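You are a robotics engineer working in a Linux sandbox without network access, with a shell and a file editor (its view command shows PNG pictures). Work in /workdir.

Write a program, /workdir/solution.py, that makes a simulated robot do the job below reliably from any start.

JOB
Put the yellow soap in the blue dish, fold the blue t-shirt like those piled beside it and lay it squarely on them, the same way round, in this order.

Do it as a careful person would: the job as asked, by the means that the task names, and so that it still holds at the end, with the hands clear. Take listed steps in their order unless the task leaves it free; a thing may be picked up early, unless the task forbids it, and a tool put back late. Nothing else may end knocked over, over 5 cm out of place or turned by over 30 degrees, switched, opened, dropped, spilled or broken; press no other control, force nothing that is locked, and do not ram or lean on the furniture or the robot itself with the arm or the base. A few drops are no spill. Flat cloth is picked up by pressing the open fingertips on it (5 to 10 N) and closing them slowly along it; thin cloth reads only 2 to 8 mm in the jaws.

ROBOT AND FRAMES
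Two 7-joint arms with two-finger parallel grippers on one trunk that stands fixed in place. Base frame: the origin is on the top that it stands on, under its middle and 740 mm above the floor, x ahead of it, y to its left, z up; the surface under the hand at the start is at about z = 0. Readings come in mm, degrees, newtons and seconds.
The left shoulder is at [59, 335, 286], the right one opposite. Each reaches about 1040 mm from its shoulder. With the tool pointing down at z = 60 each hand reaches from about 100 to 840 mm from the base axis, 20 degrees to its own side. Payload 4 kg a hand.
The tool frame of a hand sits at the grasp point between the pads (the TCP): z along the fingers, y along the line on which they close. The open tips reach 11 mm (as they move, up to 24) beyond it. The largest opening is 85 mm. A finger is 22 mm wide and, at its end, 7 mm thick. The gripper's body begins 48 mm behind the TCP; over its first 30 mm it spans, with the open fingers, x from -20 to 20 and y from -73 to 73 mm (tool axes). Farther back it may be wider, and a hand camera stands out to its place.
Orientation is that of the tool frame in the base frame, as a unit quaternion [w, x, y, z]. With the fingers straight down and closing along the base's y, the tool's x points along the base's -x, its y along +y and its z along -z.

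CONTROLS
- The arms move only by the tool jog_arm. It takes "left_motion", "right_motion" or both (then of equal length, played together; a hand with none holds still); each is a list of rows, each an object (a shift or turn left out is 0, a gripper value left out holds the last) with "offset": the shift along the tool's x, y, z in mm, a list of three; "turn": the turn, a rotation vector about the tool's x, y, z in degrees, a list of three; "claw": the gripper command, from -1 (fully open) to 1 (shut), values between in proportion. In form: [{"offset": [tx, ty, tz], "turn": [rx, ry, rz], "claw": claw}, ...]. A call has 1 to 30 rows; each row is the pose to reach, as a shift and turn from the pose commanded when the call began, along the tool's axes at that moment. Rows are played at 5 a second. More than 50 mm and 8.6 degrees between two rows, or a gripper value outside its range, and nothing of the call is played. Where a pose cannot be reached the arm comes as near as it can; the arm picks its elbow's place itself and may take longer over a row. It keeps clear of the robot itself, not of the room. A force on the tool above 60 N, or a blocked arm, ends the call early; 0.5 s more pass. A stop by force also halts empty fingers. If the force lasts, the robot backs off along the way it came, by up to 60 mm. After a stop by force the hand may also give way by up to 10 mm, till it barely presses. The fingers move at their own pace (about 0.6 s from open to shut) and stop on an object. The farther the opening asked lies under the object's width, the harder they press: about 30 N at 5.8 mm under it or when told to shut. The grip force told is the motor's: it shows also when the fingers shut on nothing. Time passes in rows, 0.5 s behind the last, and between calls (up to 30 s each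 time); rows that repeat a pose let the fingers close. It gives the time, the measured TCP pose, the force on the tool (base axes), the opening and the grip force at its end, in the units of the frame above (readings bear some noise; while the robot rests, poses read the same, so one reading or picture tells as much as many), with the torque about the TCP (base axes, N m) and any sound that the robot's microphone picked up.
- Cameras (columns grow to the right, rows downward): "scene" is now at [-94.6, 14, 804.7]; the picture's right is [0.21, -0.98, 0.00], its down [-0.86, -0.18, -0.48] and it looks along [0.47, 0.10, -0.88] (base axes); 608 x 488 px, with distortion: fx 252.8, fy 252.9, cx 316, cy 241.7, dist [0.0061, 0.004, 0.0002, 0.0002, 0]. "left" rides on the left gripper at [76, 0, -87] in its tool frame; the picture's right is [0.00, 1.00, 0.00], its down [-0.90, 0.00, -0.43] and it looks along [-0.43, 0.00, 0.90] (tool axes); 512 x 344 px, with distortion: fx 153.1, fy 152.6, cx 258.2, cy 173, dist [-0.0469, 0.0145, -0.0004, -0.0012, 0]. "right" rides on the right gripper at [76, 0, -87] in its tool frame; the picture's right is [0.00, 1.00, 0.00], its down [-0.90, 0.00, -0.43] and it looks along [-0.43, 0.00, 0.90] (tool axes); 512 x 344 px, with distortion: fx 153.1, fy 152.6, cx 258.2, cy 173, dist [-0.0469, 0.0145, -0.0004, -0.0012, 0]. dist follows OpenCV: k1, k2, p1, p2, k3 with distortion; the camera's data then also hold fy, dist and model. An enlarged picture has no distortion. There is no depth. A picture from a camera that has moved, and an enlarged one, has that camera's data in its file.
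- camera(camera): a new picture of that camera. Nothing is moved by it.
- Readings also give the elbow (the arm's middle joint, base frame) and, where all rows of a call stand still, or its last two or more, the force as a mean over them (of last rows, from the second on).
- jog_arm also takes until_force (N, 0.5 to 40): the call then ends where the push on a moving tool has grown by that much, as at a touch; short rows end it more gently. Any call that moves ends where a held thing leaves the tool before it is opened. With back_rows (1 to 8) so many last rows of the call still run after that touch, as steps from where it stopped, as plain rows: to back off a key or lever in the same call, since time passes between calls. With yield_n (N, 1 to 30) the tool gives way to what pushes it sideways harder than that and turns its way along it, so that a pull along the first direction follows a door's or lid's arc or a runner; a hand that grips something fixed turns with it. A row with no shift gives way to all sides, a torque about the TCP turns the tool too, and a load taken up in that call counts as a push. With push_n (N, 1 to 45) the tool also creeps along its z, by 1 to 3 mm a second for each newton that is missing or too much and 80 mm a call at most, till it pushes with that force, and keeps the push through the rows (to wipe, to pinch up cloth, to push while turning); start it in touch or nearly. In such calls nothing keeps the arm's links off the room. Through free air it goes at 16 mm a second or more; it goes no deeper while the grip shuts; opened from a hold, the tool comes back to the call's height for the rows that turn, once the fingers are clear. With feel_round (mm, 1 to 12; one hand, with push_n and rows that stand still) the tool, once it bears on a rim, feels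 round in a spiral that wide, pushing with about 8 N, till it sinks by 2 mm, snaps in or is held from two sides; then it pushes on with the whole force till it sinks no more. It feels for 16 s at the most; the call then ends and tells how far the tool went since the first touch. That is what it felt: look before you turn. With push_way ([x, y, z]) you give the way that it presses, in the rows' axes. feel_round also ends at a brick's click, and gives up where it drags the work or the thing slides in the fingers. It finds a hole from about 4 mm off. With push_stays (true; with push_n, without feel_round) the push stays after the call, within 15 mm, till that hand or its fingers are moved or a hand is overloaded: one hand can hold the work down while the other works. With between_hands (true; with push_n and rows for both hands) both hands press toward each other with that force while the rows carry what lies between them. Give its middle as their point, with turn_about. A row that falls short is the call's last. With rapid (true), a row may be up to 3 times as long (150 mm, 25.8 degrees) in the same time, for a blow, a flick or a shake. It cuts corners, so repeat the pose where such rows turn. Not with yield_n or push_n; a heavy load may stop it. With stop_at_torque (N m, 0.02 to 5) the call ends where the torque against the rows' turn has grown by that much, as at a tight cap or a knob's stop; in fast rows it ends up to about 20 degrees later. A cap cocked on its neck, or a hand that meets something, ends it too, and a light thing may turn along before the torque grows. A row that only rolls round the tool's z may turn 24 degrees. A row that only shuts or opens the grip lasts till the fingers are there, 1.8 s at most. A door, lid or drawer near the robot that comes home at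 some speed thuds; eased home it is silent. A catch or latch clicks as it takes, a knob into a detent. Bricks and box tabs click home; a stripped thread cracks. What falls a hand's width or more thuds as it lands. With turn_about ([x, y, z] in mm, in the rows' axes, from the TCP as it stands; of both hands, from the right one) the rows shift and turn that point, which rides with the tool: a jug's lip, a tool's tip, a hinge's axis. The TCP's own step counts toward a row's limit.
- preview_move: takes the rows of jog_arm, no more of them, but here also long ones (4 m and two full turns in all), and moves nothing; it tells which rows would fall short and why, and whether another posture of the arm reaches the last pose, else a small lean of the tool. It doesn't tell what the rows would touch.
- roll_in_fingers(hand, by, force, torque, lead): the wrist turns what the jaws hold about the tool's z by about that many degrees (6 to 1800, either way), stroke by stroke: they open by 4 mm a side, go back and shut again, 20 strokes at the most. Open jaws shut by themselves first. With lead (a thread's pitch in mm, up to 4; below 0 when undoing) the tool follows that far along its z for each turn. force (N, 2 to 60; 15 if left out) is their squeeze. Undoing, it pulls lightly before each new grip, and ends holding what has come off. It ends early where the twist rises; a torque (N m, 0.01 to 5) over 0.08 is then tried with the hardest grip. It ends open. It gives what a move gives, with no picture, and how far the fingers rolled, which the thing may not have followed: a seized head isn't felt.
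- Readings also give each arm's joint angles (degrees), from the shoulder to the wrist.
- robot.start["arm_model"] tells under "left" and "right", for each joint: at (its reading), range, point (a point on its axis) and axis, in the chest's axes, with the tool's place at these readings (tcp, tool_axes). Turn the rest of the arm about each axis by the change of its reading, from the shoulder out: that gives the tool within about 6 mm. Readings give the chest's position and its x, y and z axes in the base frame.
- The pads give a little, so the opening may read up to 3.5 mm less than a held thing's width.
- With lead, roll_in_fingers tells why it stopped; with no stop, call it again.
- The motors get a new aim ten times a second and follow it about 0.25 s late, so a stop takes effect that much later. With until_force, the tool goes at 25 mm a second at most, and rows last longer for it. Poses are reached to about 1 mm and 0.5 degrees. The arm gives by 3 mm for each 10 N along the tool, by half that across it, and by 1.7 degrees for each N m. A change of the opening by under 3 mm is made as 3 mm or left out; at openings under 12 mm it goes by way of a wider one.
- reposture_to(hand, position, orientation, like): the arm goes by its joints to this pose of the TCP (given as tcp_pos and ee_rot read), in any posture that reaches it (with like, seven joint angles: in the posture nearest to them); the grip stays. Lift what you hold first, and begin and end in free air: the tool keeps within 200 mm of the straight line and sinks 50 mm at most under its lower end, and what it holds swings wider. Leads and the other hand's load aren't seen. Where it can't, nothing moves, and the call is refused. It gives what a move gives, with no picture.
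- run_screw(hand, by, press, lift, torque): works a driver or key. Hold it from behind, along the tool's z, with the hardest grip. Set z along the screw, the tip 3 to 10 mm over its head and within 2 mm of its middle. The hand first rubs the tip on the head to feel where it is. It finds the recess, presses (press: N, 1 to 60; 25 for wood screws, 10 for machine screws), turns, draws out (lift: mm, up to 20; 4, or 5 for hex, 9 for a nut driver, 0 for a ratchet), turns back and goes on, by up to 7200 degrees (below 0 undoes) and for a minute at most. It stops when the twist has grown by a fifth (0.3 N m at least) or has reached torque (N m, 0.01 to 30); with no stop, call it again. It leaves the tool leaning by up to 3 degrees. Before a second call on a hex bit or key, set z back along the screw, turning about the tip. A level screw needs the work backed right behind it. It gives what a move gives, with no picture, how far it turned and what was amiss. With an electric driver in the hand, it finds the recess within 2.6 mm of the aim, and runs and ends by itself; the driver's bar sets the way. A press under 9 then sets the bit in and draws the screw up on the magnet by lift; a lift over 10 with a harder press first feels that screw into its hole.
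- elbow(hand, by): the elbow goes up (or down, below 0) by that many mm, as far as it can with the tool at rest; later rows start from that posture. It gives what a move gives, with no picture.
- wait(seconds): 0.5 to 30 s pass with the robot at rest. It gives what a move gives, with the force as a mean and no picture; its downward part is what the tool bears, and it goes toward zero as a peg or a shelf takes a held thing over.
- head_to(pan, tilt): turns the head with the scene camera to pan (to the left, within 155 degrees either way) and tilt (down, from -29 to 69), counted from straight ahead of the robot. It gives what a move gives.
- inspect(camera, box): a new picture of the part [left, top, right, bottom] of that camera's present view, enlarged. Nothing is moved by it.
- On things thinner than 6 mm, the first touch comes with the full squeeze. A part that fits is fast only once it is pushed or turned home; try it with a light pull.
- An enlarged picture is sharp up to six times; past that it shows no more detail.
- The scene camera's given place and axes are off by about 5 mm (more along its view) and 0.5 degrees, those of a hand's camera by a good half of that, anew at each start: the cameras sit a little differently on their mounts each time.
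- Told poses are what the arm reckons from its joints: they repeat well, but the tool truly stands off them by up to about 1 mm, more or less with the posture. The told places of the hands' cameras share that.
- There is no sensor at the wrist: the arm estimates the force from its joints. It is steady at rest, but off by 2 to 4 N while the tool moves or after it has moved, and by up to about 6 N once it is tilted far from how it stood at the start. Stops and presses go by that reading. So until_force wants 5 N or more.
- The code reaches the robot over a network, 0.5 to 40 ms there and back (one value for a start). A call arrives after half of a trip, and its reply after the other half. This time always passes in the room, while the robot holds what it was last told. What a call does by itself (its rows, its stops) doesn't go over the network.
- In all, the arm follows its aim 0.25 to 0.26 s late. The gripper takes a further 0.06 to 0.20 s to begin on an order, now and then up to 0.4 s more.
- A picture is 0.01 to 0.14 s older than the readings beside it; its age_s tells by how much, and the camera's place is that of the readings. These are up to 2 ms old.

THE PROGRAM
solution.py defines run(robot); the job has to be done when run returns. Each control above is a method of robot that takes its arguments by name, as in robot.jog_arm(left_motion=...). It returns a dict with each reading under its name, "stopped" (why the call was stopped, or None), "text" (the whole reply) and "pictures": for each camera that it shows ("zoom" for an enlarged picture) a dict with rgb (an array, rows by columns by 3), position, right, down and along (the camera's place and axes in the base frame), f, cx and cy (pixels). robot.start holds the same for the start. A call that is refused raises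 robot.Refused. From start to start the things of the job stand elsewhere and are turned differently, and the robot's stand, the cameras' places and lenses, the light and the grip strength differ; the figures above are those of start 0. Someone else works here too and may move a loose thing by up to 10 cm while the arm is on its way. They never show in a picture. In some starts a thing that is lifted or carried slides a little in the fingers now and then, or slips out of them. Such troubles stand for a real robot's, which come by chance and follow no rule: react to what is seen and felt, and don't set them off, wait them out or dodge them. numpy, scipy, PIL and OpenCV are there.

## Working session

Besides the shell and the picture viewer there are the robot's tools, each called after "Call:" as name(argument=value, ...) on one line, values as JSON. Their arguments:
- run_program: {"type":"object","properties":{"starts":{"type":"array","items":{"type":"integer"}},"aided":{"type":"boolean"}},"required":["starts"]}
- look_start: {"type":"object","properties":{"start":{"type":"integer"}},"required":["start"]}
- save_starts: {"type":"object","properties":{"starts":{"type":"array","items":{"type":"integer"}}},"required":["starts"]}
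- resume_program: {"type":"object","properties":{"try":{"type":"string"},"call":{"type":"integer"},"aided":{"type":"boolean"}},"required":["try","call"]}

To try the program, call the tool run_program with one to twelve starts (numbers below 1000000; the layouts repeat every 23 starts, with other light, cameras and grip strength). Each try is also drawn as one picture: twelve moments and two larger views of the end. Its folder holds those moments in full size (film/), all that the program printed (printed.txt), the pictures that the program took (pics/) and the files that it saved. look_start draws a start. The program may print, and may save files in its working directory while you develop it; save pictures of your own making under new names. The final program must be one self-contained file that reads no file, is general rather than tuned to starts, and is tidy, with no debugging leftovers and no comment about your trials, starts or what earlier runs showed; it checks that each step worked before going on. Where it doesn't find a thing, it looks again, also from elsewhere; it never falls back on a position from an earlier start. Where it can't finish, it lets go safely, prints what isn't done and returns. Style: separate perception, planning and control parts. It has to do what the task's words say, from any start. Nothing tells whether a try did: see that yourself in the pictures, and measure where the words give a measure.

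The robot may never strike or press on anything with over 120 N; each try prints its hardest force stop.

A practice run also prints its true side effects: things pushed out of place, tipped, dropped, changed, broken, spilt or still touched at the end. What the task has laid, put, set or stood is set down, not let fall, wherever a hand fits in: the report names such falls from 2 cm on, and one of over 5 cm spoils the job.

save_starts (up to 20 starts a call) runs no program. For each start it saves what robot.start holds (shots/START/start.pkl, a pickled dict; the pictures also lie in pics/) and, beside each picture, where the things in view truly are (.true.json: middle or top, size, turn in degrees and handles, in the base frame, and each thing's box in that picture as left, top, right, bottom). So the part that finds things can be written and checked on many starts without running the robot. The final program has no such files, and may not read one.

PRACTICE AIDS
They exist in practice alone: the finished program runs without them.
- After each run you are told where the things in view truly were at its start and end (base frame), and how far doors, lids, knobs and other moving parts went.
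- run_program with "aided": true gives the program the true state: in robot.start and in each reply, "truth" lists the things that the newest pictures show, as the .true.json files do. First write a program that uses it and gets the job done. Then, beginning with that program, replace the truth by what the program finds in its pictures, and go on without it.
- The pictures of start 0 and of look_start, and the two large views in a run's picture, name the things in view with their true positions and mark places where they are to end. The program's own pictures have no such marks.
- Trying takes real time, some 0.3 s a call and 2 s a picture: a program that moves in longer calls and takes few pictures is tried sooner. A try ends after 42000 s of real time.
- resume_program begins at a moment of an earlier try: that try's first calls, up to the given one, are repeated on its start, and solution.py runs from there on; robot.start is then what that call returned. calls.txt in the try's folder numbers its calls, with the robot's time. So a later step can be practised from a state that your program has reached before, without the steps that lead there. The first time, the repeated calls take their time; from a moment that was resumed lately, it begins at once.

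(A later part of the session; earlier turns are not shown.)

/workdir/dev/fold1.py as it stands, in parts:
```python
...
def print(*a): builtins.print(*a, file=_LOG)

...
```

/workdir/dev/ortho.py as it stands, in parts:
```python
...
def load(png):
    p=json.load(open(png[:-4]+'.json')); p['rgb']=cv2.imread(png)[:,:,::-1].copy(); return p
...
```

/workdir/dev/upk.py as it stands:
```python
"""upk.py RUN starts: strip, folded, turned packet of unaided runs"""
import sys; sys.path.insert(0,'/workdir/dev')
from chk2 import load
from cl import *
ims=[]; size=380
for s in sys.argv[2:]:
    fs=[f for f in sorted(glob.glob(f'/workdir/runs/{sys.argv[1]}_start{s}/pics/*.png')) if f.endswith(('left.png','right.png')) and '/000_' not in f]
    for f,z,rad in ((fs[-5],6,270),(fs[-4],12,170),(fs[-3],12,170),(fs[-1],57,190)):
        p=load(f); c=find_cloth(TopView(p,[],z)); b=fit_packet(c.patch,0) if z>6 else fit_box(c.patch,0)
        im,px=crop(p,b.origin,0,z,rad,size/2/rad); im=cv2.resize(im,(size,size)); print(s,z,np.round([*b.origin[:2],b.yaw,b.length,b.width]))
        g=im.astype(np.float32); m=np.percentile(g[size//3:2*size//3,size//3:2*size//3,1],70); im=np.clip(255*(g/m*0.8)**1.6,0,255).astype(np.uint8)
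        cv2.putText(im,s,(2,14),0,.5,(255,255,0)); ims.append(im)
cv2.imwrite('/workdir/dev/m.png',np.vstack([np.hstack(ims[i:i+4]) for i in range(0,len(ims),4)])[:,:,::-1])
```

```bash
cd /workdir; python dev/upk.py 031 212 214 213 221; python dev/chk2.py 031 $(seq 212 223); tail -24 runs/031_start212/calls.txt
```

```text
212 6 [327.  10.   3. 485. 196.]
212 12 [246.  22.   1. 236. 196.]
212 12 [443. 101.  -3. 236. 196.]
212 57 [247. 552.  25. 239. 200.]
214 6 [324.  23.   4. 480. 191.]
214 12 [242.  17.   5. 232. 195.]
214 12 [443.  99.  -5. 231. 187.]
214 57 [276. 473.  -8. 227. 200.]
213 6 [325.  13.   2. 484. 191.]
213 12 [244.  18.   4. 233. 197.]
213 12 [441. 105.  -3. 234. 195.]
213 57 [270. 514. -15. 241. 203.]
221 6 [321.  22.   3. 482. 190.]
221 12 [236.  13.   3. 236. 190.]
221 12 [430. 107.  -4. 235. 185.]
221 57 [217. 526.  15. 233. 192.]
212 pile [235, 213] low [-10, 4] high [7, 10] size [16, 5] fit [239, 200] [6, -8] yaw -6 stick 12 None
213 pile [237, 213] low [-9, 1] high [8, -4] size [16, -5] fit [241, 203] [8, -6] yaw 1 stick 3 None
214 pile [232, 211] low [2, 3] high [11, 1] size [8, -2] fit [227, 200] [-2, -6] yaw 0 stick 5 None
215 pile [235, 214] low [-11, -1] high [9, -7] size [19, -6] fit [242, 197] [10, -12] yaw 2 stick 6 None
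216 pile [236, 212] low [-12, 8] high [2, 2] size [13, -6] fit [237, 196] [5, -12] yaw -4 stick 6 None
217 pile [234, 212] low [-11, 4] high [9, -2] size [20, -6] fit [240, 200] [8, -10] yaw 0 stick 4 None
218 pile [233, 212] low [0, 2] high [5, -12] size [6, -14] fit [232, 189] [3, -18] yaw 0 stick 5 None
219 pile [238, 213] low [-10, -7] high [5, -5] size [15, 3] fit [242, 203] [7, -6] yaw 3 stick 6 None
220 pile [235, 211] low [-8, 1] high [5, -6] size [12, -8] fit [237, 196] [6, -11] yaw 2 stick 6 None
221 pile [234, 212] low [-7, 5] high [2, -7] size [9, -13] fit [233, 192] [2, -16] yaw 1 stick 4 None
222 pile [238, 215] low [-8, -1] high [2, 4] size [10, 5] fit [240, 210] [6, 0] yaw -2 stick 5 None
223 pile [239, 217] low [-8, -5] high [7, 9] size [15, 14] fit [241, 221] [5, 9] yaw -2 stick 6 None
100 279.2 s jog_arm
101 280.7 s reposture_to
102 280.7 s camera
103 285.7 s jog_arm
104 291.8 s reposture_to
105 291.8 s camera
106 298.6 s jog_arm
107 305.4 s reposture_to
108 310.9 s jog_arm
109 312.7 s reposture_to
110 314.3 s jog_arm
111 317.8 s jog_arm
112 318.5 s jog_arm
113 324.6 s jog_arm
114 329.9 s jog_arm
115 333.3 s jog_arm
116 338.9 s jog_arm
117 343.0 s jog_arm
118 344.8 s reposture_to
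119 348.1 s jog_arm
120 354.4 s reposture_to
121 354.5 s camera
122 357.3 s jog_arm
123 360.1 s reposture_to
```

View /workdir/dev/m.png

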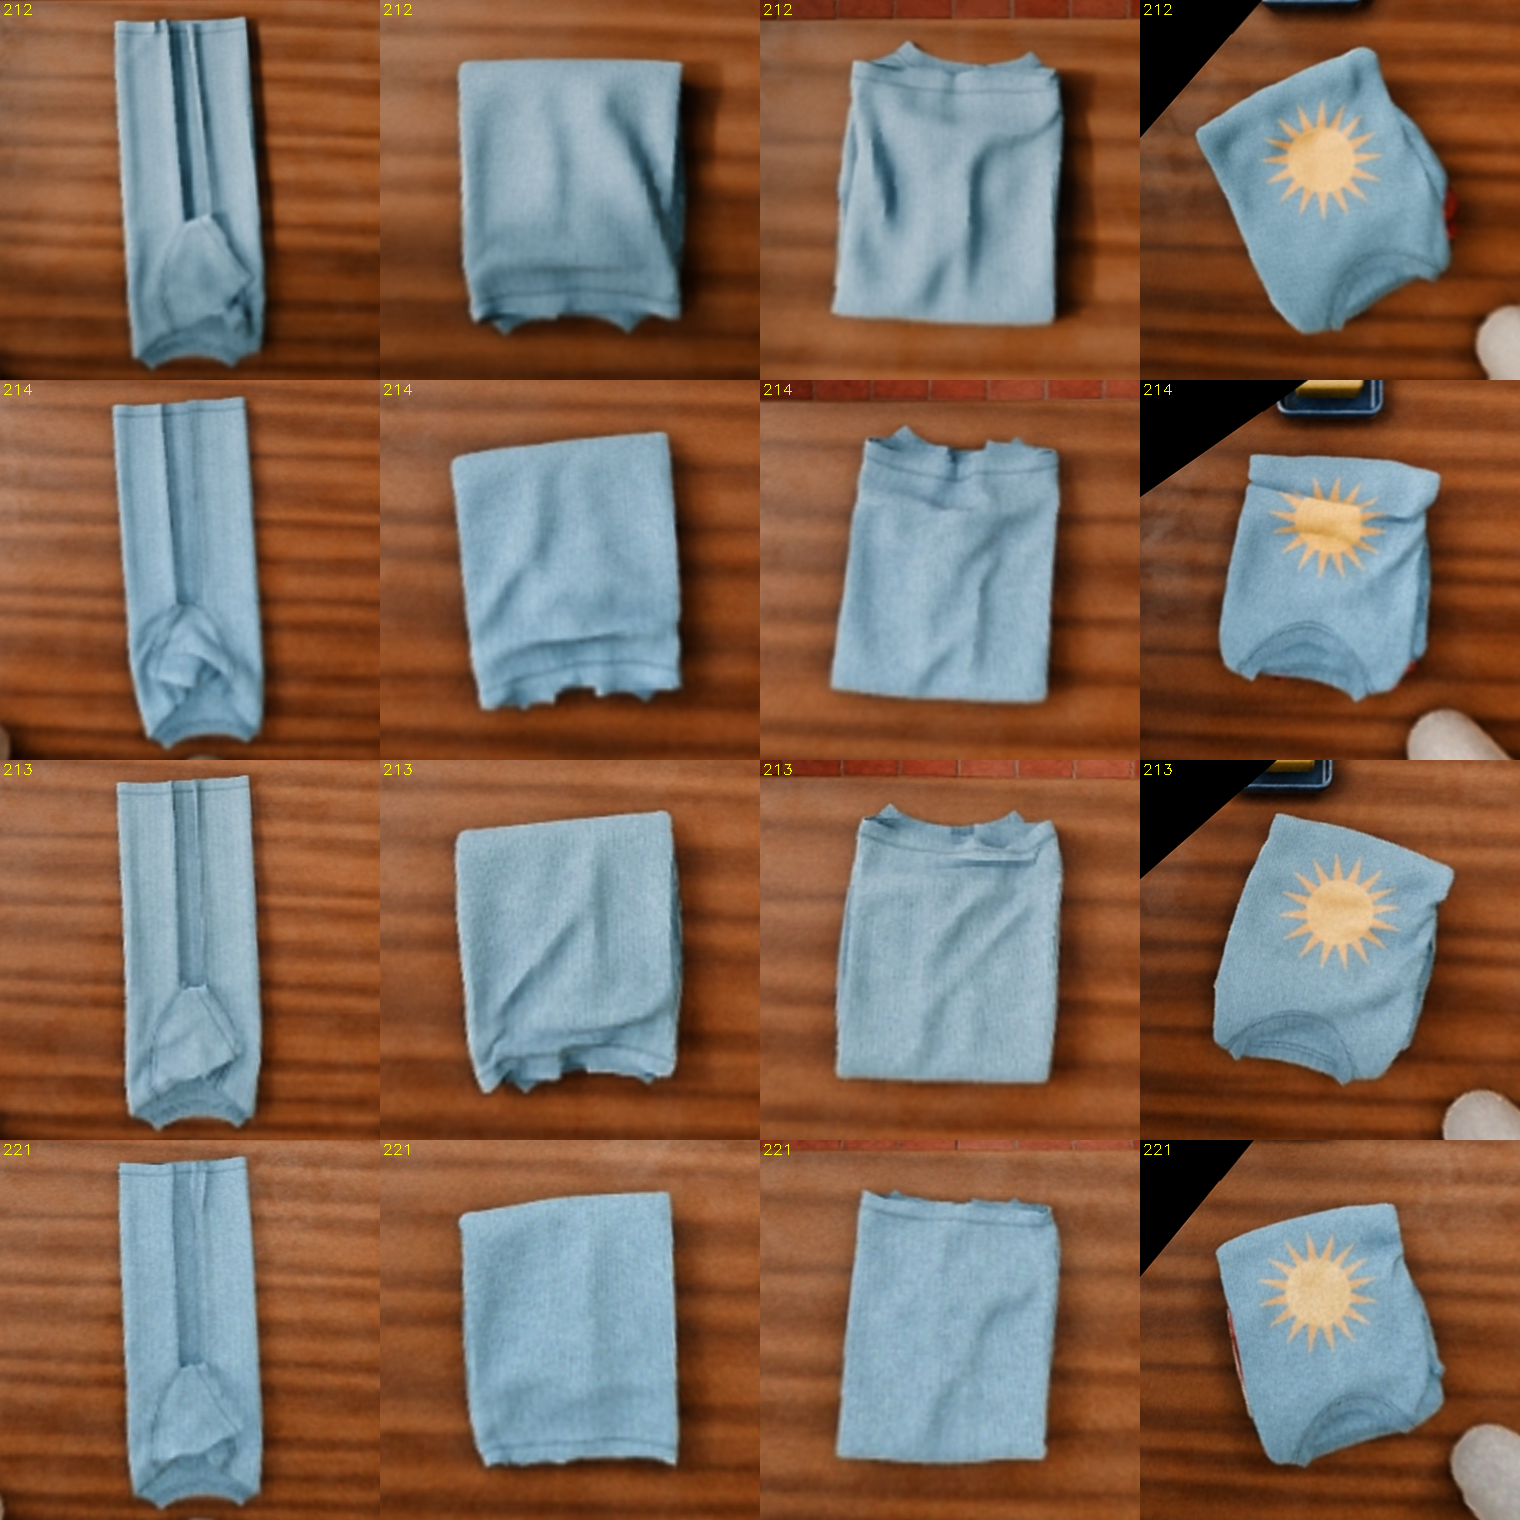

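```bash
cd /workdir; ls runs | sed 's/_start.*//' | uniq -c | tr '\n' ' '; grep -l SAMPLE runs/*/log.txt | tr '\n' ' '; echo; for f in $(grep -l SAMPLE runs/*/log.txt | tail -6); do echo $f; grep SAMPLE $f | cut -c1-230; done
```

```text
      1 003       1 004       1 005       4 006      12 007       1 008       1 009      12 010       8 011      12 012      12 013       1 014       1 015      12 016      12 017       4 018      12 019      12 020      12 021      12 022      12 023      12 024      12 025       1 026      12 027      12 029      12 030      12 031 runs/016_start0/log.txt runs/016_start1/log.txt runs/016_start10/log.txt runs/016_start11/log.txt runs/016_start2/log.txt runs/016_start3/log.txt runs/016_start4/log.txt runs/016_start5/log.txt runs/016_start6/log.txt runs/016_start8/log.txt runs/016_start9/log.txt runs/017_start10/log.txt runs/017_start12/log.txt runs/017_start13/log.txt runs/017_start15/log.txt runs/017_start16/log.txt runs/017_start17/log.txt runs/017_start18/log.txt runs/017_start4/log.txt runs/017_start5/log.txt runs/017_start7/log.txt runs/019_start0/log.txt runs/019_start1/log.txt runs/019_start10/log.txt runs/019_start11/log.txt runs/019_start13/log.txt runs/019_start14/log.txt runs/019_start19/log.txt runs/019_start2/log.txt runs/019_start3/log.txt runs/019_start6/log.txt runs/019_start8/log.txt runs/019_start9/log.txt 
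runs/019_start19/log.txt
SAMPLE l00 285.4 tips [-124, 69, 292] [-123, -67, 292] neck [-129, -20, 63] own [-114, -35, 82] [-108, 50, 94] [-137, -30, 143] [-119, 47, 168]
SAMPLE l01 288.7 tips [97, 65, 59] [96, -68, 64] neck [-116, -28, 43] own [-80, -57, 44] [-52, 56, 46] [-47, -34, 65] [-9, 39, 51]
runs/019_start2/log.txt
SAMPLE l00 282.0 tips [-122, 63, 293] [-123, -63, 295] neck [-135, -15, 70] own [-121, -53, 66] [-103, 59, 75] [-140, -44, 151] [-114, 54, 149]
SAMPLE l01 285.4 tips [99, 61, 60] [97, -63, 66] neck [-115, -14, 43] own [-92, -65, 59] [-85, 60, 46] [-41, -48, 68] [-34, 49, 56]
runs/019_start3/log.txt
SAMPLE l00 275.7 tips [-124, 65, 293] [-125, -64, 294] neck [-136, -30, 66] own [-121, -52, 73] [-113, 36, 95] [-144, -31, 138] [-116, 53, 157]
SAMPLE l01 279.0 tips [99, 63, 59] [97, -63, 65] neck [-119, -37, 37] own [-90, -61, 55] [-57, 36, 49] [-51, -36, 61] [-16, 51, 54]
runs/019_start6/log.txt
SAMPLE l00 272.9 tips [-123, 63, 294] [-125, -62, 294] neck [-139, 1, 75] own [-116, -41, 78] [-111, 44, 81] [-142, -54, 173] [-121, 47, 153]
SAMPLE l01 276.4 tips [99, 61, 60] [98, -62, 64] neck [-112, 5, 43] own [-88, -49, 47] [-70, 49, 45] [-25, -52, 66] [-19, 37, 57]
runs/019_start8/log.txt
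SAMPLE l00 294.0 tips [-123, 69, 290] [-124, -67, 290] neck [-129, -23, 62] own [-113, -65, 73] [-109, 36, 93] [-137, -44, 133] [-114, 40, 151]
SAMPLE l01 297.3 tips [98, 67, 57] [97, -66, 64] neck [-118, -27, 43] own [-93, -79, 48] [-59, 32, 51] [-54, -46, 65] [-14, 32, 50]
runs/019_start9/log.txt
SAMPLE l00 287.2 tips [-122, 67, 288] [-123, -66, 288] neck [-141, 5, 63] own [-119, -66, 74] [-116, 36, 88] [-140, -30, 137] [-113, 49, 145]
SAMPLE l01 291.1 tips [98, 64, 59] [96, -67, 63] neck [-124, 8, 41] own [-86, -72, 51] [-67, 37, 47] [-52, -26, 63] [-25, 38, 50]
```

```bash
cd /workdir; for f in runs/029*/log.txt; do echo $f; grep -E "^LAY|VARIANT" $f | cut -c1-230; done; tail -28 runs/029_start143/log.txt | cut -c1-400
```

```text
runs/029_start106/log.txt
VARIANT 28.0
LAY held tips [94, 59, 58] [82, -62, 65] centre [6, -1] neck [-120, 1] corners [-95, 102, 48] [-117, -95, 47] [80, -98, 73] [108, 90, 80] top 89.0
LAY free tips [133, 60, 144] [121, -64, 154] centre [7, -1] neck [-120, 1] corners [-96, 102, 48] [-116, -94, 46] [98, -93, 66] [122, 88, 75] top 83.0
runs/029_start109/log.txt
VARIANT 28.0
LAY held tips [97, 60, 59] [75, -60, 66] centre [5, -4] neck [-125, -10] corners [-125, 86, 43] [-112, -105, 42] [89, -85, 51] [111, 90, 58] top 88.0
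LAY free tips [133, 62, 144] [111, -60, 161] centre [5, -4] neck [-125, -10] corners [-125, 86, 43] [-112, -105, 39] [104, -94, 74] [111, 90, 62] top 82.0
runs/029_start120/log.txt
VARIANT 16.0
LAY held tips [93, 60, 58] [78, -65, 67] centre [12, -4] neck [-120, -15] corners [-121, 82, 43] [-107, -99, 43] [91, -88, 49] [101, 91, 61] top 85.0
LAY free tips [132, 60, 144] [112, -66, 164] centre [13, -4] neck [-120, -15] corners [-121, 82, 42] [-107, -99, 43] [108, -93, 69] [100, 88, 71] top 83.0
runs/029_start132/log.txt
VARIANT 28.0
LAY held tips [98, 60, 58] [74, -63, 66] centre [3, 2] neck [-123, 17] corners [-108, 110, 44] [-123, -88, 48] [84, -88, 56] [109, 84, 72] top 86.0
LAY free tips [135, 63, 143] [110, -64, 161] centre [4, 2] neck [-124, 16] corners [-108, 109, 43] [-122, -88, 47] [99, -91, 63] [117, 83, 72] top 79.0
runs/029_start143/log.txt
VARIANT 28.0
LAY held tips [94, 56, 57] [67, -58, 66] centre [9, -2] neck [-91, -7] corners [-91, 99, 45] [-118, -93, 56] [77, -90, 56] [108, 81, 68] top 89.0
LAY free tips [132, 59, 144] [102, -61, 163] centre [10, -4] neck [-89, -7] corners [-91, 99, 45] [-120, -90, 51] [102, -90, 75] [115, 79, 75] top 89.0
runs/029_start36/log.txt
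VARIANT 16.0
LAY held tips [96, 63, 59] [95, -69, 66] centre [8, -7] neck [-117, -7] corners [-101, -119, 44] [94, -104, 70] [106, 90, 69] [-105, 98, 45] top 83.0
LAY free tips [134, 63, 144] [130, -72, 148] centre [8, -7] neck [-118, -7] corners [-102, -119, 43] [111, -96, 63] [110, 92, 57] [-105, 98, 45] top 81.0
runs/029_start63/log.txt
VARIANT 16.0
LAY held tips [93, 62, 59] [78, -67, 66] centre [12, -5] neck [-126, 3] corners [-117, 98, 41] [-116, -103, 43] [102, -85, 54] [109, 91, 74] top 87.0
LAY free tips [130, 61, 144] [115, -66, 161] centre [13, -5] neck [-125, 2] corners [-118, 97, 42] [-115, -103, 43] [116, -90, 65] [116, 93, 63] top 87.0
runs/029_start65/log.txt
VARIANT 16.0
LAY held tips [95, 61, 58] [85, -61, 65] centre [10, 0] neck [-118, -24] corners [-107, 98, 41] [-107, -103, 53] [84, -93, 73] [109, 94, 70] top 85.0
LAY free tips [131, 62, 143] [123, -61, 156] centre [11, 0] neck [-120, -25] corners [-115, 91, 44] [-108, -102, 52] [110, -95, 63] [114, 92, 76] top 86.0
runs/029_start69/log.txt
VARIANT 16.0
LAY held tips [95, 59, 58] [91, -60, 65] centre [8, 3] neck [-117, 16] corners [-106, 102, 46] [-117, -88, 53] [89, -94, 66] [107, 86, 72] top 82.0
LAY free tips [133, 58, 144] [129, -63, 150] centre [8, 3] neck [-118, 16] corners [-107, 102, 45] [-117, -88, 52] [99, -90, 65] [117, 82, 72] top 82.0
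runs/029_start73/log.txt
VARIANT 16.0
LAY held tips [94, 62, 59] [92, -62, 64] centre [6, 1] neck [-117, -5] corners [-108, -100, 52] [99, -92, 73] [97, 96, 69] [-105, 99, 43] top 81.0
LAY free tips [131, 60, 144] [129, -60, 150] centre [6, 1] neck [-117, -5] corners [-108, -100, 51] [107, -90, 68] [110, 83, 69] [-106, 99, 42] top 79.0
runs/029_start74/log.txt
VARIANT 16.0
LAY held tips [97, 61, 59] [80, -63, 66] centre [15, -1] neck [-117, 0] corners [-107, 94, 56] [-110, -104, 47] [100, -89, 57] [109, 93, 47] top 88.0
LAY free tips [133, 61, 146] [117, -66, 166] centre [16, -2] neck [-117, 0] corners [-108, 93, 55] [-110, -105, 46] [115, -93, 65] [120, 83, 70] top 85.0
runs/029_start97/log.txt
VARIANT 28.0
LAY held tips [95, 59, 59] [67, -61, 66] centre [-2, 1] neck [-128, 15] corners [-112, 109, 34] [-130, -89, 45] [75, -94, 59] [99, 94, 71] top 79.0
LAY free tips [133, 59, 145] [103, -64, 166] centre [-2, 0] neck [-128, 15] corners [-113, 108, 34] [-130, -90, 42] [89, -95, 71] [107, 81, 70] top 81.0
98 jog t=273.8 real=2684 R[391, -431, 234] F[-2, 2, -1] w=85.2 g=0.1 E119 
99 rep t=275.1 real=2687 R[391, -431, 233] F[0, 0, -2] w=85.2 g=0.1 E119 
100 jog t=278.6 real=2694 L[391, 100, 304] F[0, 1, -1] w=85.2 g=0.1 E197 
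101 rep t=280.1 real=2698 L[392, 100, 305] F[0, 0, -1] w=85.2 g=0.0 E174 
SEEN blue t-shirt [443, 102] [0, 246, 202] truth {'centre': [430, 101, 12], 'corners': [[322, 15, 25], [541, 0, 5], [548, 179, 6], [333, 202, 10]], 'top_z': 35, 'own_corners': [[554, 75, 5], [546, 102, 4], [461, 53, 5], [453, 154, 13]], 'lies_open': 0, 'neck': [550, 86, 2]}
103 jog t=285.1 real=2713 L[216, 509, 291] F[0, 1, -1] w=85.2 g=0.1 E8 
104 rep t=291.5 real=2729 L[216, 510, 292] F[0, 0, -1] w=85.2 g=0.0 E176 
SEEN pile [249, 545] [30, 231, 208] truth {'centre': [248, 542, 31], 'size': [215, 244, 21], 'yaw': 122, 'tilt': 0, 'foot_top_z': [21, 41]}
106 jog t=298.6 real=2749 L[338, 167, 131] F[1, 0, -1] w=53.9 g=0.1 E119 
107 rep t=305.5 real=2769 L[339, 166, 132] F[0, 1, -1] w=53.9 g=0.0 E202 
108 jog t=311.3 real=2786 R[330, 40, 135] F[0, 0, -1] w=54.2 g=0.1 E202 
109 rep t=313.0 real=2791 R[330, 41, 134] F[1, 0, -1] w=54.2 g=0.1 E202 
110 jog t=314.6 real=2815 L[338, 166, 32] F[0, 1, -1] w=54.2 g=0.4 R[330, 40, 34] F[0, 0, 0] w=54.2 g=0.1 E282 
111 jog t=318.6 real=3120 L[364, 164, 32] F[-3, 0, 8] w=8.4 g=15.5 R[354, 43, 32] F[-2, 2, 10] w=8.4 g=25.3 E294 push_n 
112 jog t=319.3 real=3176 L[365, 164, 51] F[-1, -1, -3] w=8.1 g=14.4 R[358, 36, 47] F[0, 2, -1] w=7.8 g=23.6 E281 
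113 jog t=324.6 real=3507 L[246, 612, 308] F[1, -1, -3] w=8.1 g=13.8 R[304, 494, 298] F[-1, 1, -1] w=7.1 g=22.0 E85 
114 jog t=329.9 real=3874 L[309, 645, 78] F[0, -2, 2] w=8.1 g=15.2 R[338, 513, 84] F[-1, 5, 0] w=7.1 g=22.4 E304 
LAY held tips [94, 56, 57] [67, -58, 66] centre [9, -2] neck [-91, -7] corners [-91, 99, 45] [-118, -93, 56] [77, -90, 56] [108, 81, 68] top 89.0
117 jog t=332.5 real=4105 L[339, 668, 165] F[0, 2, -1] w=40.0 g=0.0 R[366, 527, 180] F[0, 1, -1] w=40.0 g=0.2 E295 
LAY free tips [132, 59, 144] [102, -61, 163] centre [10, -4] neck [-89, -7] corners [-91, 99, 45] [-120, -90, 51] [102, -90, 75] [115, 79, 75] top 89.0
120 jog t=337.5 real=4125 R[624, 10, 206] F[1, 0, -2] w=85.2 g=0.0 E296 
121 jog t=341.6 real=4138 R[391, -430, 233] F[-1, 0, 0] w=85.2 g=0.1 E296 
122 rep t=343.2 real=4142 R[392, -431, 233] F[0, 0, -1] w=85.2 g=0.0 E296 
123 jog t=346.5 real=4153 L[219, 511, 299] F[0, 1, -1] w=84.9 g=0.1 E16 
124 rep t=352.9 real=4175 L[219, 511, 298] F[1, 1, -2] w=84.9 g=0.1 E174 
SEEN blue t-shirt [258, 543] [0, 260, 266] truth {'centre': [259, 544, 58], 'corners': [[118, 578, 45], [194, 402, 51], [382, 520, 75], [304, 670, 75]], 'top_z': 89, 'own_corners': [[185, 467, 52], [164, 537, 47], [221, 478, 71], [218, 573, 50]], 'lies_open': 0, 'neck': [176, 489, 44]}
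126 jog t=355.8 real=4186 L[392, 430, 233] F[0, 1, -2] w=84.9 g=0.0 E206 
127 rep t=358.5 real=4194 L[392, 431, 232] F[1, 1, -3] w=84.9 g=0.0 E145 
```

```bash
cd /workdir; for f in top prof own land sq flare back; do echo "== $f"; head -12 dev/$f.py | cut -c1-220; done; ls *.md notes* 2>/dev/null; ls; grep -n "pat\|smooth\|press" dev/o_*.py dev/e*.py | cut -c1-200 | head -30
```

```text
== top
"""top.py RUN name starts: ortho views of the end, turned to the pile's frame, with the pile's rectangle"""
import sys, pickle, math; sys.path.insert(0,'/workdir/dev')
from ortho import *
run,name=sys.argv[1:3]; ims=[]
for s in sys.argv[3:]:
    d=f'/workdir/runs/{run}_start{s}'
    p=pickle.load(open(f'{d}/v_{name}.pkl','rb'))['pictures']['zoom']
    T=pickle.load(open(f'{d}/v_9end.pkl','rb'))['truth']; t=[x for x in T if x['name']=='folded red t-shirt'][0]; b=[x for x in T if x['name']=='blue t-shirt'][0]
    a=math.radians(t['yaw']-90); u=np.array([math.cos(a),math.sin(a),0]); v=np.array([-u[1],u[0],0]); c=np.array(t['centre'])*[1,1,0]
    U,V=np.meshgrid(np.arange(160,-160,-1.),np.arange(150,-150,-1.),indexing='ij')
    uv=np.nan_to_num(project(p,c+U[...,None]*u+V[...,None]*v+[0,0,58]),nan=-9).astype(np.float32)
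    im=cv2.remap(p['rgb'],uv[...,0],uv[...,1],cv2.INTER_CUBIC)
== prof
"""prof.py RUNS: width profile on the table and on the pile"""
import sys, glob, pickle, re
sys.path.insert(0,'/workdir/dev')
from cl import *
r=lambda x: np.round(x).astype(int).tolist()
def sides(box,o,u,du=18):
    L=box.local(o); m=np.abs(L[:,0]-u)<du
    if m.sum()<4: return np.array([np.nan,np.nan])
    v=L[m,1]; return np.array([np.percentile(v[v<0],20),np.percentile(v[v>0],80)])
def rows(run):
    for d in sorted(glob.glob(f'/workdir/runs/{run}_start*'),key=lambda d:int(d.split('start')[-1])):
        fs=sorted(glob.glob(d+'/cloth*.pkl'),key=lambda f:int(f.split('cloth')[-1][:-4]))
== own
import sys, pickle, glob
exec(''.join(open(f'/workdir/src/{f}.py').read() for f in ('a_geometry','b_perception')))
r=lambda x: ' '.join(f'{int(round(v)):4d}' for v in x)
for s in sys.argv[2:]:
    fs=sorted(glob.glob(f'/workdir/runs/{sys.argv[1]}_start{s}/cloth*.pkl'),key=lambda f:int(f.split('cloth')[-1][:-4]))
    for k,f in list(enumerate(fs))[2:]:
        D=pickle.load(open(f,'rb')); pi=D['truth']['folded red t-shirt']; t=D['truth']['blue t-shirt']
        patch=cloth_patch(TopView(D['picture'],D['balls'],D['height']))
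        to=azimuth(np.array(t['centre'])-t['neck']); B=fit_packet(patch,to)
        print(s,k+1,'LW',r([B.length,B.width]),'top',t['top_z'],'neck',r(B.local(np.array(t['neck']))),'| hem',*[r([*B.local(np.array(q)),q[2]])+' |' for q in t['own_corners']])
== land
"""land.py RUN...: landing errors against the pile's yaw, with the planned lean/pitch of the hands"""
import sys, glob, pickle, os
sys.path.insert(0,'/workdir/dev')
from chk2 import *
exec(open('/workdir/src/c_arms.py').read()+open('/workdir/src/d_plans.py').read())
rows=[]
for run in sys.argv[1:]:
  for d in glob.glob(f'/workdir/runs/{run}_start*'):
    s=int(d.split('start')[-1]); fs=sorted(glob.glob(d+'/cloth*.pkl'),key=lambda f:int(f.split('cloth')[-1][:-4]))
    if len(fs)<6: continue
    D=pickle.load(open(fs[5],'rb')); pi=D['truth']['folded red t-shirt']; t=D['truth']['blue t-shirt']; P=Box(flat(pi['centre']),pi['yaw']-90,233,210,41)
    S=find_cloth(TopView(D['picture'],D['balls'],57)); b=fit_packet(S.patch,P.yaw)
== sq
"""sq.py RUN starts: the packet on the pile in each sighting from the sixth on"""
import sys, glob, pickle
sys.path.insert(0,'/workdir/dev')
from chk2 import *
for s in sys.argv[2:]:
    d=f'/workdir/runs/{sys.argv[1]}_start{s}'; fs=sorted(glob.glob(d+'/cloth*.pkl'),key=lambda f:int(f.split('cloth')[-1][:-4])); out=[]
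    for f in fs[5:]:
        D=pickle.load(open(f,'rb')); pi=D['truth']['folded red t-shirt']; t=D['truth']['blue t-shirt']; P=Box(flat(pi['centre']),pi['yaw']-90,233,210,41)
        S=find_cloth(TopView(D['picture'],D['balls'],57)); b=fit_packet(S.patch,P.yaw); E=P.extents(S.patch.outline)
        out.append(f"{r(P.local(b.origin))} {b.yaw-P.yaw:.0f}d {b.length:.0f}x{b.width:.0f} z{t['top_z']:.0f} c{r(P.local(np.array(t['centre'])))} n{r(P.local(np.array(t['neck'])))}".replace(', ',','))
    print(s,*out,f"ext {r([-E[0,0]-122,E[1,0]-122,-E[0,1]-107.5,E[1,1]-107.5])}",sep=' | ')
    print('     ',*[l.strip() for l in open(d+'/log.txt') if l.startswith(('TURN','FAULT','Trace'))][1:])
== flare
import sys; sys.path.insert(0,'/workdir/dev')
from prof import *
np.set_printoptions(precision=2,suppress=True,linewidth=200)
A=[]
for run in sys.argv[1:]:
    for q in rows(run):
        wa,wb=W(q['wa']),W(q['wb'])
        hem0=abs(q['oa'][0,1]-q['oa'][1,1]); hem1=abs(q['ob'][0,1]-q['ob'][1,1]); sl0=abs(q['oa'][2,1]-q['oa'][3,1]); sl1=abs(q['ob'][2,1]-q['ob'][3,1])
        A.append([int(run),q['s'],q['yaw'],q['P'].origin[0],wa.mean(),hem0,sl0,q['grip'][1],q['grip'][3],np.ptp(q['ext'][:,1]),wb[2]-wa[2],hem1-hem0,sl0-sl1,q['oa'][:2,0].mean()-q['na'][0]])
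A=np.array(A); A=A[~np.isnan(A).any(1)]; np.save('/tmp/flare.npy',A)
names='yaw pilex tablew hem0 sl0 gL gR extent flare hemopen slvopen hem_u'.split(); print(len(A))
C=np.corrcoef(A[:,2:].T)
== back
"""back.py starts: how far back (x) the arms go in each planned move"""
import sys; sys.path.insert(0,'/workdir/dev')
from fake3 import *
for n in sys.argv[1:]:
    m=load(); f=Fake3(int(n),m); hook(m,f); o=m.choose_postures; out=[]
    def cp(arms,joints,paths,may_flip=True):
        b,r=o(arms,joints,paths,may_flip)
        d=[]
        for h,s in b.items():
            X=s.balls[...,0]-m.BALL_RADII; i,j=np.unravel_index(X.argmin(),X.shape)
            if X.min()<-30 or len(s.path)>25: d.append(f"{h[0]} back {X.min():.0f} ball {j}@{i} {np.round(s.balls[i,j]).astype(int).tolist()} room {s.room:.0f}")
        if d: out.append(f"[{len(s.path)}] {r:.0f} "+' '.join(d))
dev
pics
runs
shots
solution.py
src
start0
dev/o_air.py:11:        paths = {h: plan_lay(arms, h, packet, outline, pile) for h in HANDS}
dev/o_air.py:12:        fl = rig.approach({h: p.outline() for h, p in paths.items()}); paths = {h: p.flipped() if fl[h] else p for h, p in paths.items()}
dev/o_air.py:13:        globals()['POSTURE_TOLERANCE'] = 1.5; rig.take_posture('left', paths['left'].reach[0], A.posture(paths['left'].reach[0], sw)); globals()['POSTURE_TOLERANCE'] = 7
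dev/o_air.py:14:        C = {h: [replace(p, opening=None) for p in paths[h].carry] for h in HANDS}
dev/o_t1.py:9:    packet = fit_packet(shirt.patch, pile.yaw); o = packet.local(shirt.patch.outline); o = o[o[:, 0] > -packet.length / 2]
dev/o_t1.py:28:            path = plan_tuck(packet, side, u + 10, out, job.pile.top)
dev/o_t1.py:29:            rig.approach({'left': path})
dev/o_t1.py:30:            if path[0].angle_to(rig.pose('left')) > 90: path = [p.flipped() for p in path]
dev/o_t1.py:31:            log('MOVE', rig.move({'left': path[:3]}, 20.0)); snap(rig, f'a{k}', 'left')
dev/o_t1.py:32:            log('MOVE', rig.move({'left': path[3:7]}, 5.0)); snap(rig, f'b{k}', 'left')
dev/o_t1.py:33:            log('MOVE', rig.move({'left': path[7:]}, 20.0))
dev/o_v1.py:10:def carry(self, paths):
dev/o_v1.py:11:    if len(paths['left']) < 12: return _carry(self, paths)
dev/o_v1.py:13:        _carry(self, {h: p[a:b] for h, p in paths.items()}); snap(self, f'lay{k}')
dev/o_v10.py:7:def put_cloth(self, paths):
dev/o_v10.py:8:    self.carry(self.stage(paths, 'carry'))
dev/o_v10.py:9:    on_pile = abs(self.pose('left').position[1]) > 400 and abs(self.pose('right').position[1]) > 300 and len(paths) == 2
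dev/o_v10.py:18:    if any(map(self.holds_cloth, paths)):
dev/o_v10.py:19:        self.move(self.stage(paths, 'release'), 25.0)
dev/o_v10.py:21:        self.let_go(paths)
dev/o_v2.py:13:    packet = replace(fit_packet(cloth.patch, self.pile.yaw), top=self.pile.top + PACKET_TOP)
dev/o_v2.py:18:        packet = fit_packet(self.locate_on_pile().patch, self.pile.yaw)
dev/o_v3.py:3:def carry(self, paths):
dev/o_v3.py:4:    n = len(paths['left'])
dev/o_v3.py:5:    def part(a, b): _carry(self, {h: p[a:b] for h, p in paths.items()})
dev/o_v3.py:8:        _carry(self, paths)
dev/o_v4.py:3:def carry(self, paths):
dev/o_v4.py:4:    n = len(paths['left'])
dev/o_v4.py:5:    def part(a, b): _carry(self, {h: p[a:b] for h, p in paths.items()})
dev/o_v4.py:6:    if n != 20: return _carry(self, paths)
```

```bash
cd /workdir; cat start0/pics/000_scene.true.json 2>/dev/null | head -100; ls start0 start0/pics; cat shots/0/pics/*scene.true.json | python -c "
import json,sys
d=json.load(sys.stdin)
for t in (d if isinstance(d,list) else d.get('things',d)): print(t)
" | cut -c1-700
```

```text
start0:
pics

start0/pics:
000_left.json
000_left.png
000_right.json
000_right.png
000_scene.json
000_scene.png
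{'name': 'yellow soap', 'centre': [492.0, 411.0, 15.0], 'size': [45.0, 75.0, 30.0], 'yaw': 65.0, 'tilt': 0, 'foot_top_z': [0.0, 30.0], 'box': [240, 182, 261, 202]}
{'name': 'stain soap dish', 'top': [495.0, 570.0, 4.0], 'size': [112.0, 82.0], 'yaw': 90.0}
{'name': 'blue t-shirt', 'centre': [301.0, 69.0, 2.0], 'corners': [[155.0, 334.0, 3.0], [193.0, -213.0, 3.0], [573.0, -94.0, 3.0], [547.0, 269.0, 2.0]], 'top_z': 7.0, 'own_corners': [[547.0, 269.0, 2.0], [573.0, -94.0, 3.0], [193.0, -213.0, 3.0], [155.0, 334.0, 3.0]], 'lies_open': 1.0, 'neck': [78.0, 54.0, 2.0], 'box': [238, 189, 408, 320]}
{'name': 'blue dish', 'centre': [495.0, 570.0, 11.0], 'size': [120.0, 90.0, 22.0], 'yaw': 90.0, 'tilt': 0, 'foot_top_z': [0.0, 22.0], 'box': [196, 173, 232, 197]}
{'name': 'folded red t-shirt', 'centre': [199.0, 526.0, 31.0], 'size': [215.0, 244.0, 21.0], 'yaw': 95.0, 'tilt': 0, 'foot_top_z': [21.0, 41.0], 'box': [148, 218, 224, 277]}
{'name': 'folded white t-shirt', 'centre': [197.0, 531.0, 10.0], 'size': [215.0, 244.0, 21.0], 'yaw': 92.0, 'tilt': 0, 'foot_top_z': [-2.0, 22.0], 'box': [215, 227, 225, 255]}
```

View /workdir/runs/031_start214/film.png

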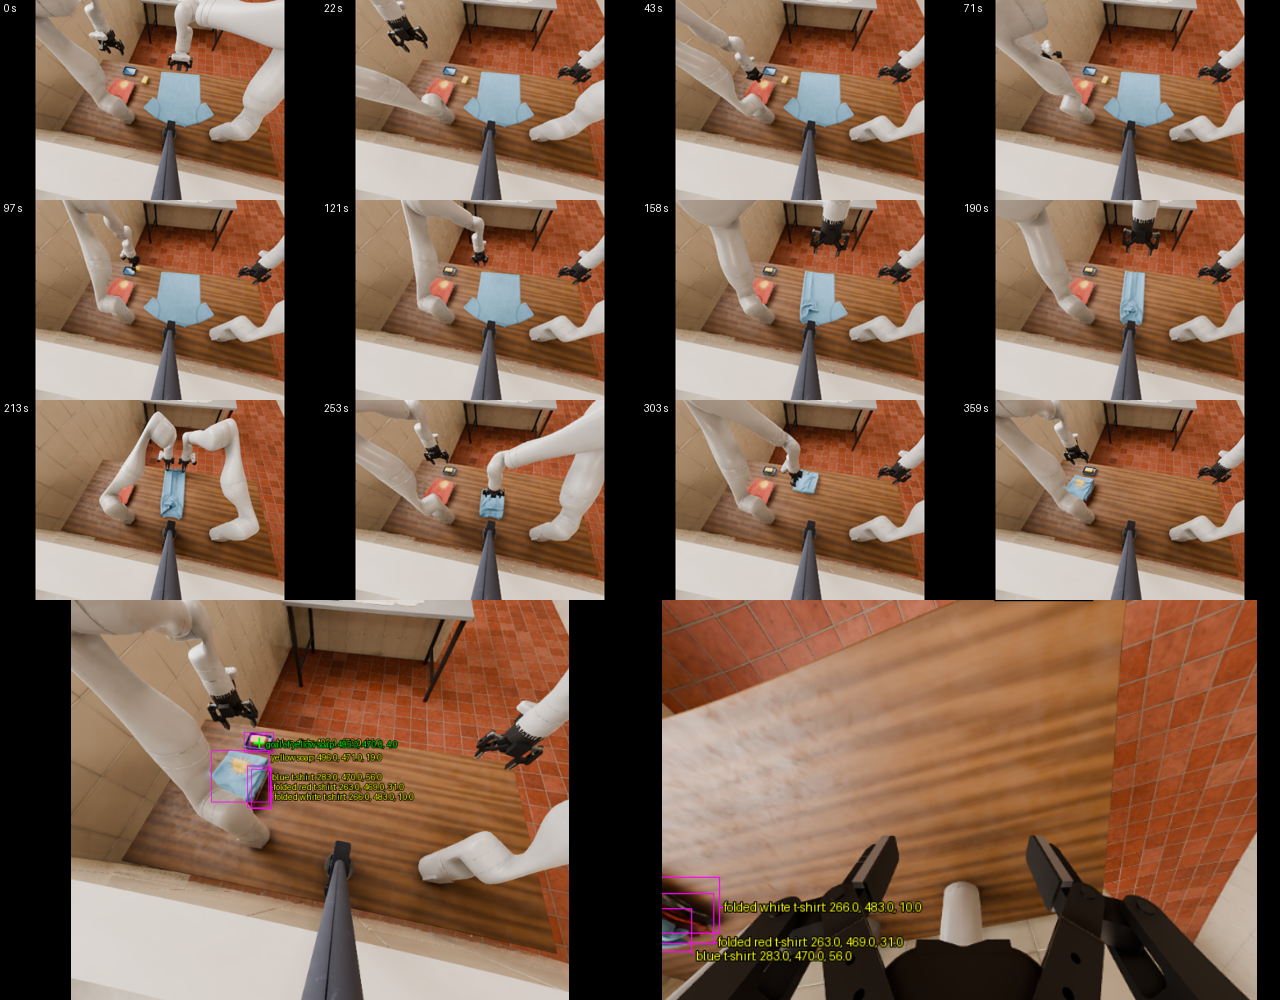

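```bash
cd /workdir; cat dev/o_v2.py; cat dev/o_v4.py; cat dev/o_v5.py | head -40
```

```text
V = {}
OPEN = ((0, 0, 0), (0, 0, 16))
RC = OPEN + ((12, 2, 40), (34, 8, 40), (26, 25, 40), (26, 85, 40))
RN = OPEN + ((12, 0, 40), (20, 6, 40), (14, 25, 40), (14, 85, 40))
def variant(name):
    pitch, rel = {'B': (0, WIPE), 'C': (0, RC), 'N': (0, RN), 'H': (12, RC)}[name]
    g = globals()
    g['SIDE_PINCH'] = replace(SIDE_PINCH, pitch=pitch, release=rel)
    g['HEM_PINCH'] = replace(HEM_PINCH, release=rel)
    g['PACKET_PINCH'] = replace(PACKET_PINCH, release=rel)
def fold_and_pile(self):
    cloth = self.lay_on_pile(self.turn_packet(self.fold_hem(self.fold_sides())))
    packet = replace(fit_packet(cloth.patch, self.pile.yaw), top=self.pile.top + PACKET_TOP)
    log('ONPILE', rr(self.pile.local(packet.origin)), rr([packet.yaw - self.pile.yaw, packet.length, packet.width]))
    if V['slide']:
        globals()['TURN_PRESS'] = V['slide']
        self.rig.slide_cloth({'left': plan_turn(packet, self.pile.origin, self.pile.yaw - packet.yaw)})
        packet = fit_packet(self.locate_on_pile().patch, self.pile.yaw)
        log('ONPILE', rr(self.pile.local(packet.origin)), rr([packet.yaw - self.pile.yaw, packet.length, packet.width]))
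Job.fold_and_pile = fold_and_pile
_run = run
def run(robot):
    k = which(robot); name = 'CNBBNHCHBCCB'[k]; variant(name); V['slide'] = (0, 5, 9)[k % 3]; globals()['TURN_PRESS'] = (10, 14)[k % 2]; log(k, name, V, TURN_PRESS)
    try: _run(Spy(robot))
    except Exception: log(traceback.format_exc())
V = {}
_carry = Rig.carry
def carry(self, paths):
    n = len(paths['left'])
    def part(a, b): _carry(self, {h: p[a:b] for h, p in paths.items()})
    if n != 20: return _carry(self, paths)
    for k, (a, b) in enumerate(((0, 12), (12, 20))):
        part(a, b); sample(self, f'l{k:02d}', V['job'].pile)
Rig.carry = carry
_init = Job.__init__
def init(self, robot): _init(self, robot); V['job'] = self
Job.__init__ = init
RELEASES = dict(N=((0, 0, 0), (0, 0, 16), (12, 0, 40), (12, 20, 40), (12, 85, 40)),
                C=((0, 0, 0), (0, 0, 16), (12, 3, 40), (20, 10, 40), (45, 12, 40), (38, 30, 40), (38, 85, 40)))
TABLE = {4: '1N', 5: '3N', 7: '1C', 10: '3C', 12: '3N', 13: '1C', 14: '1N', 15: '3C', 16: '3N', 17: '1C', 18: '3C', 19: '1N'}
_run = run
def run(robot):
    k = which(robot); v = TABLE.get(k, '1N')
    globals().update(LAY_BULGE={'1': 1.2, '3': 1.4}[v[0]], PACKET_PINCH=replace(PACKET_PINCH, release=RELEASES[v[1]]))
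    log(k, v)
    try: _run(Spy(robot))
    except Exception: log(traceback.format_exc())
V = {}
_carry = Rig.carry
def carry(self, paths):
    n = len(paths['left'])
    def part(a, b): _carry(self, {h: p[a:b] for h, p in paths.items()})
    if n != 20: return _carry(self, paths)
    for k, (a, b) in enumerate(((0, 12), (12, 20))):
        part(a, b); sample(self, f'l{k:02d}', V['job'].pile)
Rig.carry = carry
_init = Job.__init__
def init(self, robot): _init(self, robot); V['job'] = self
Job.__init__ = init
TABLE = {0: 'A', 1: 'B', 2: 'A', 3: 'B', 6: 'A', 8: 'B', 9: 'A', 10: 'B', 11: 'A', 13: 'B', 14: 'A', 19: 'B'}
_run = run
def run(robot):
    k = which(robot); v = TABLE.get(k, 'A')
    globals().update(dict(A=dict(CREASE_ALLOWANCE=1.0, HEM_TAPER=10.0), B=dict(CREASE_ALLOWANCE=3.0, HEM_TAPER=17.0))[v])
    log(k, v)
    try: _run(Spy(robot))
    except Exception: log(traceback.format_exc())
```

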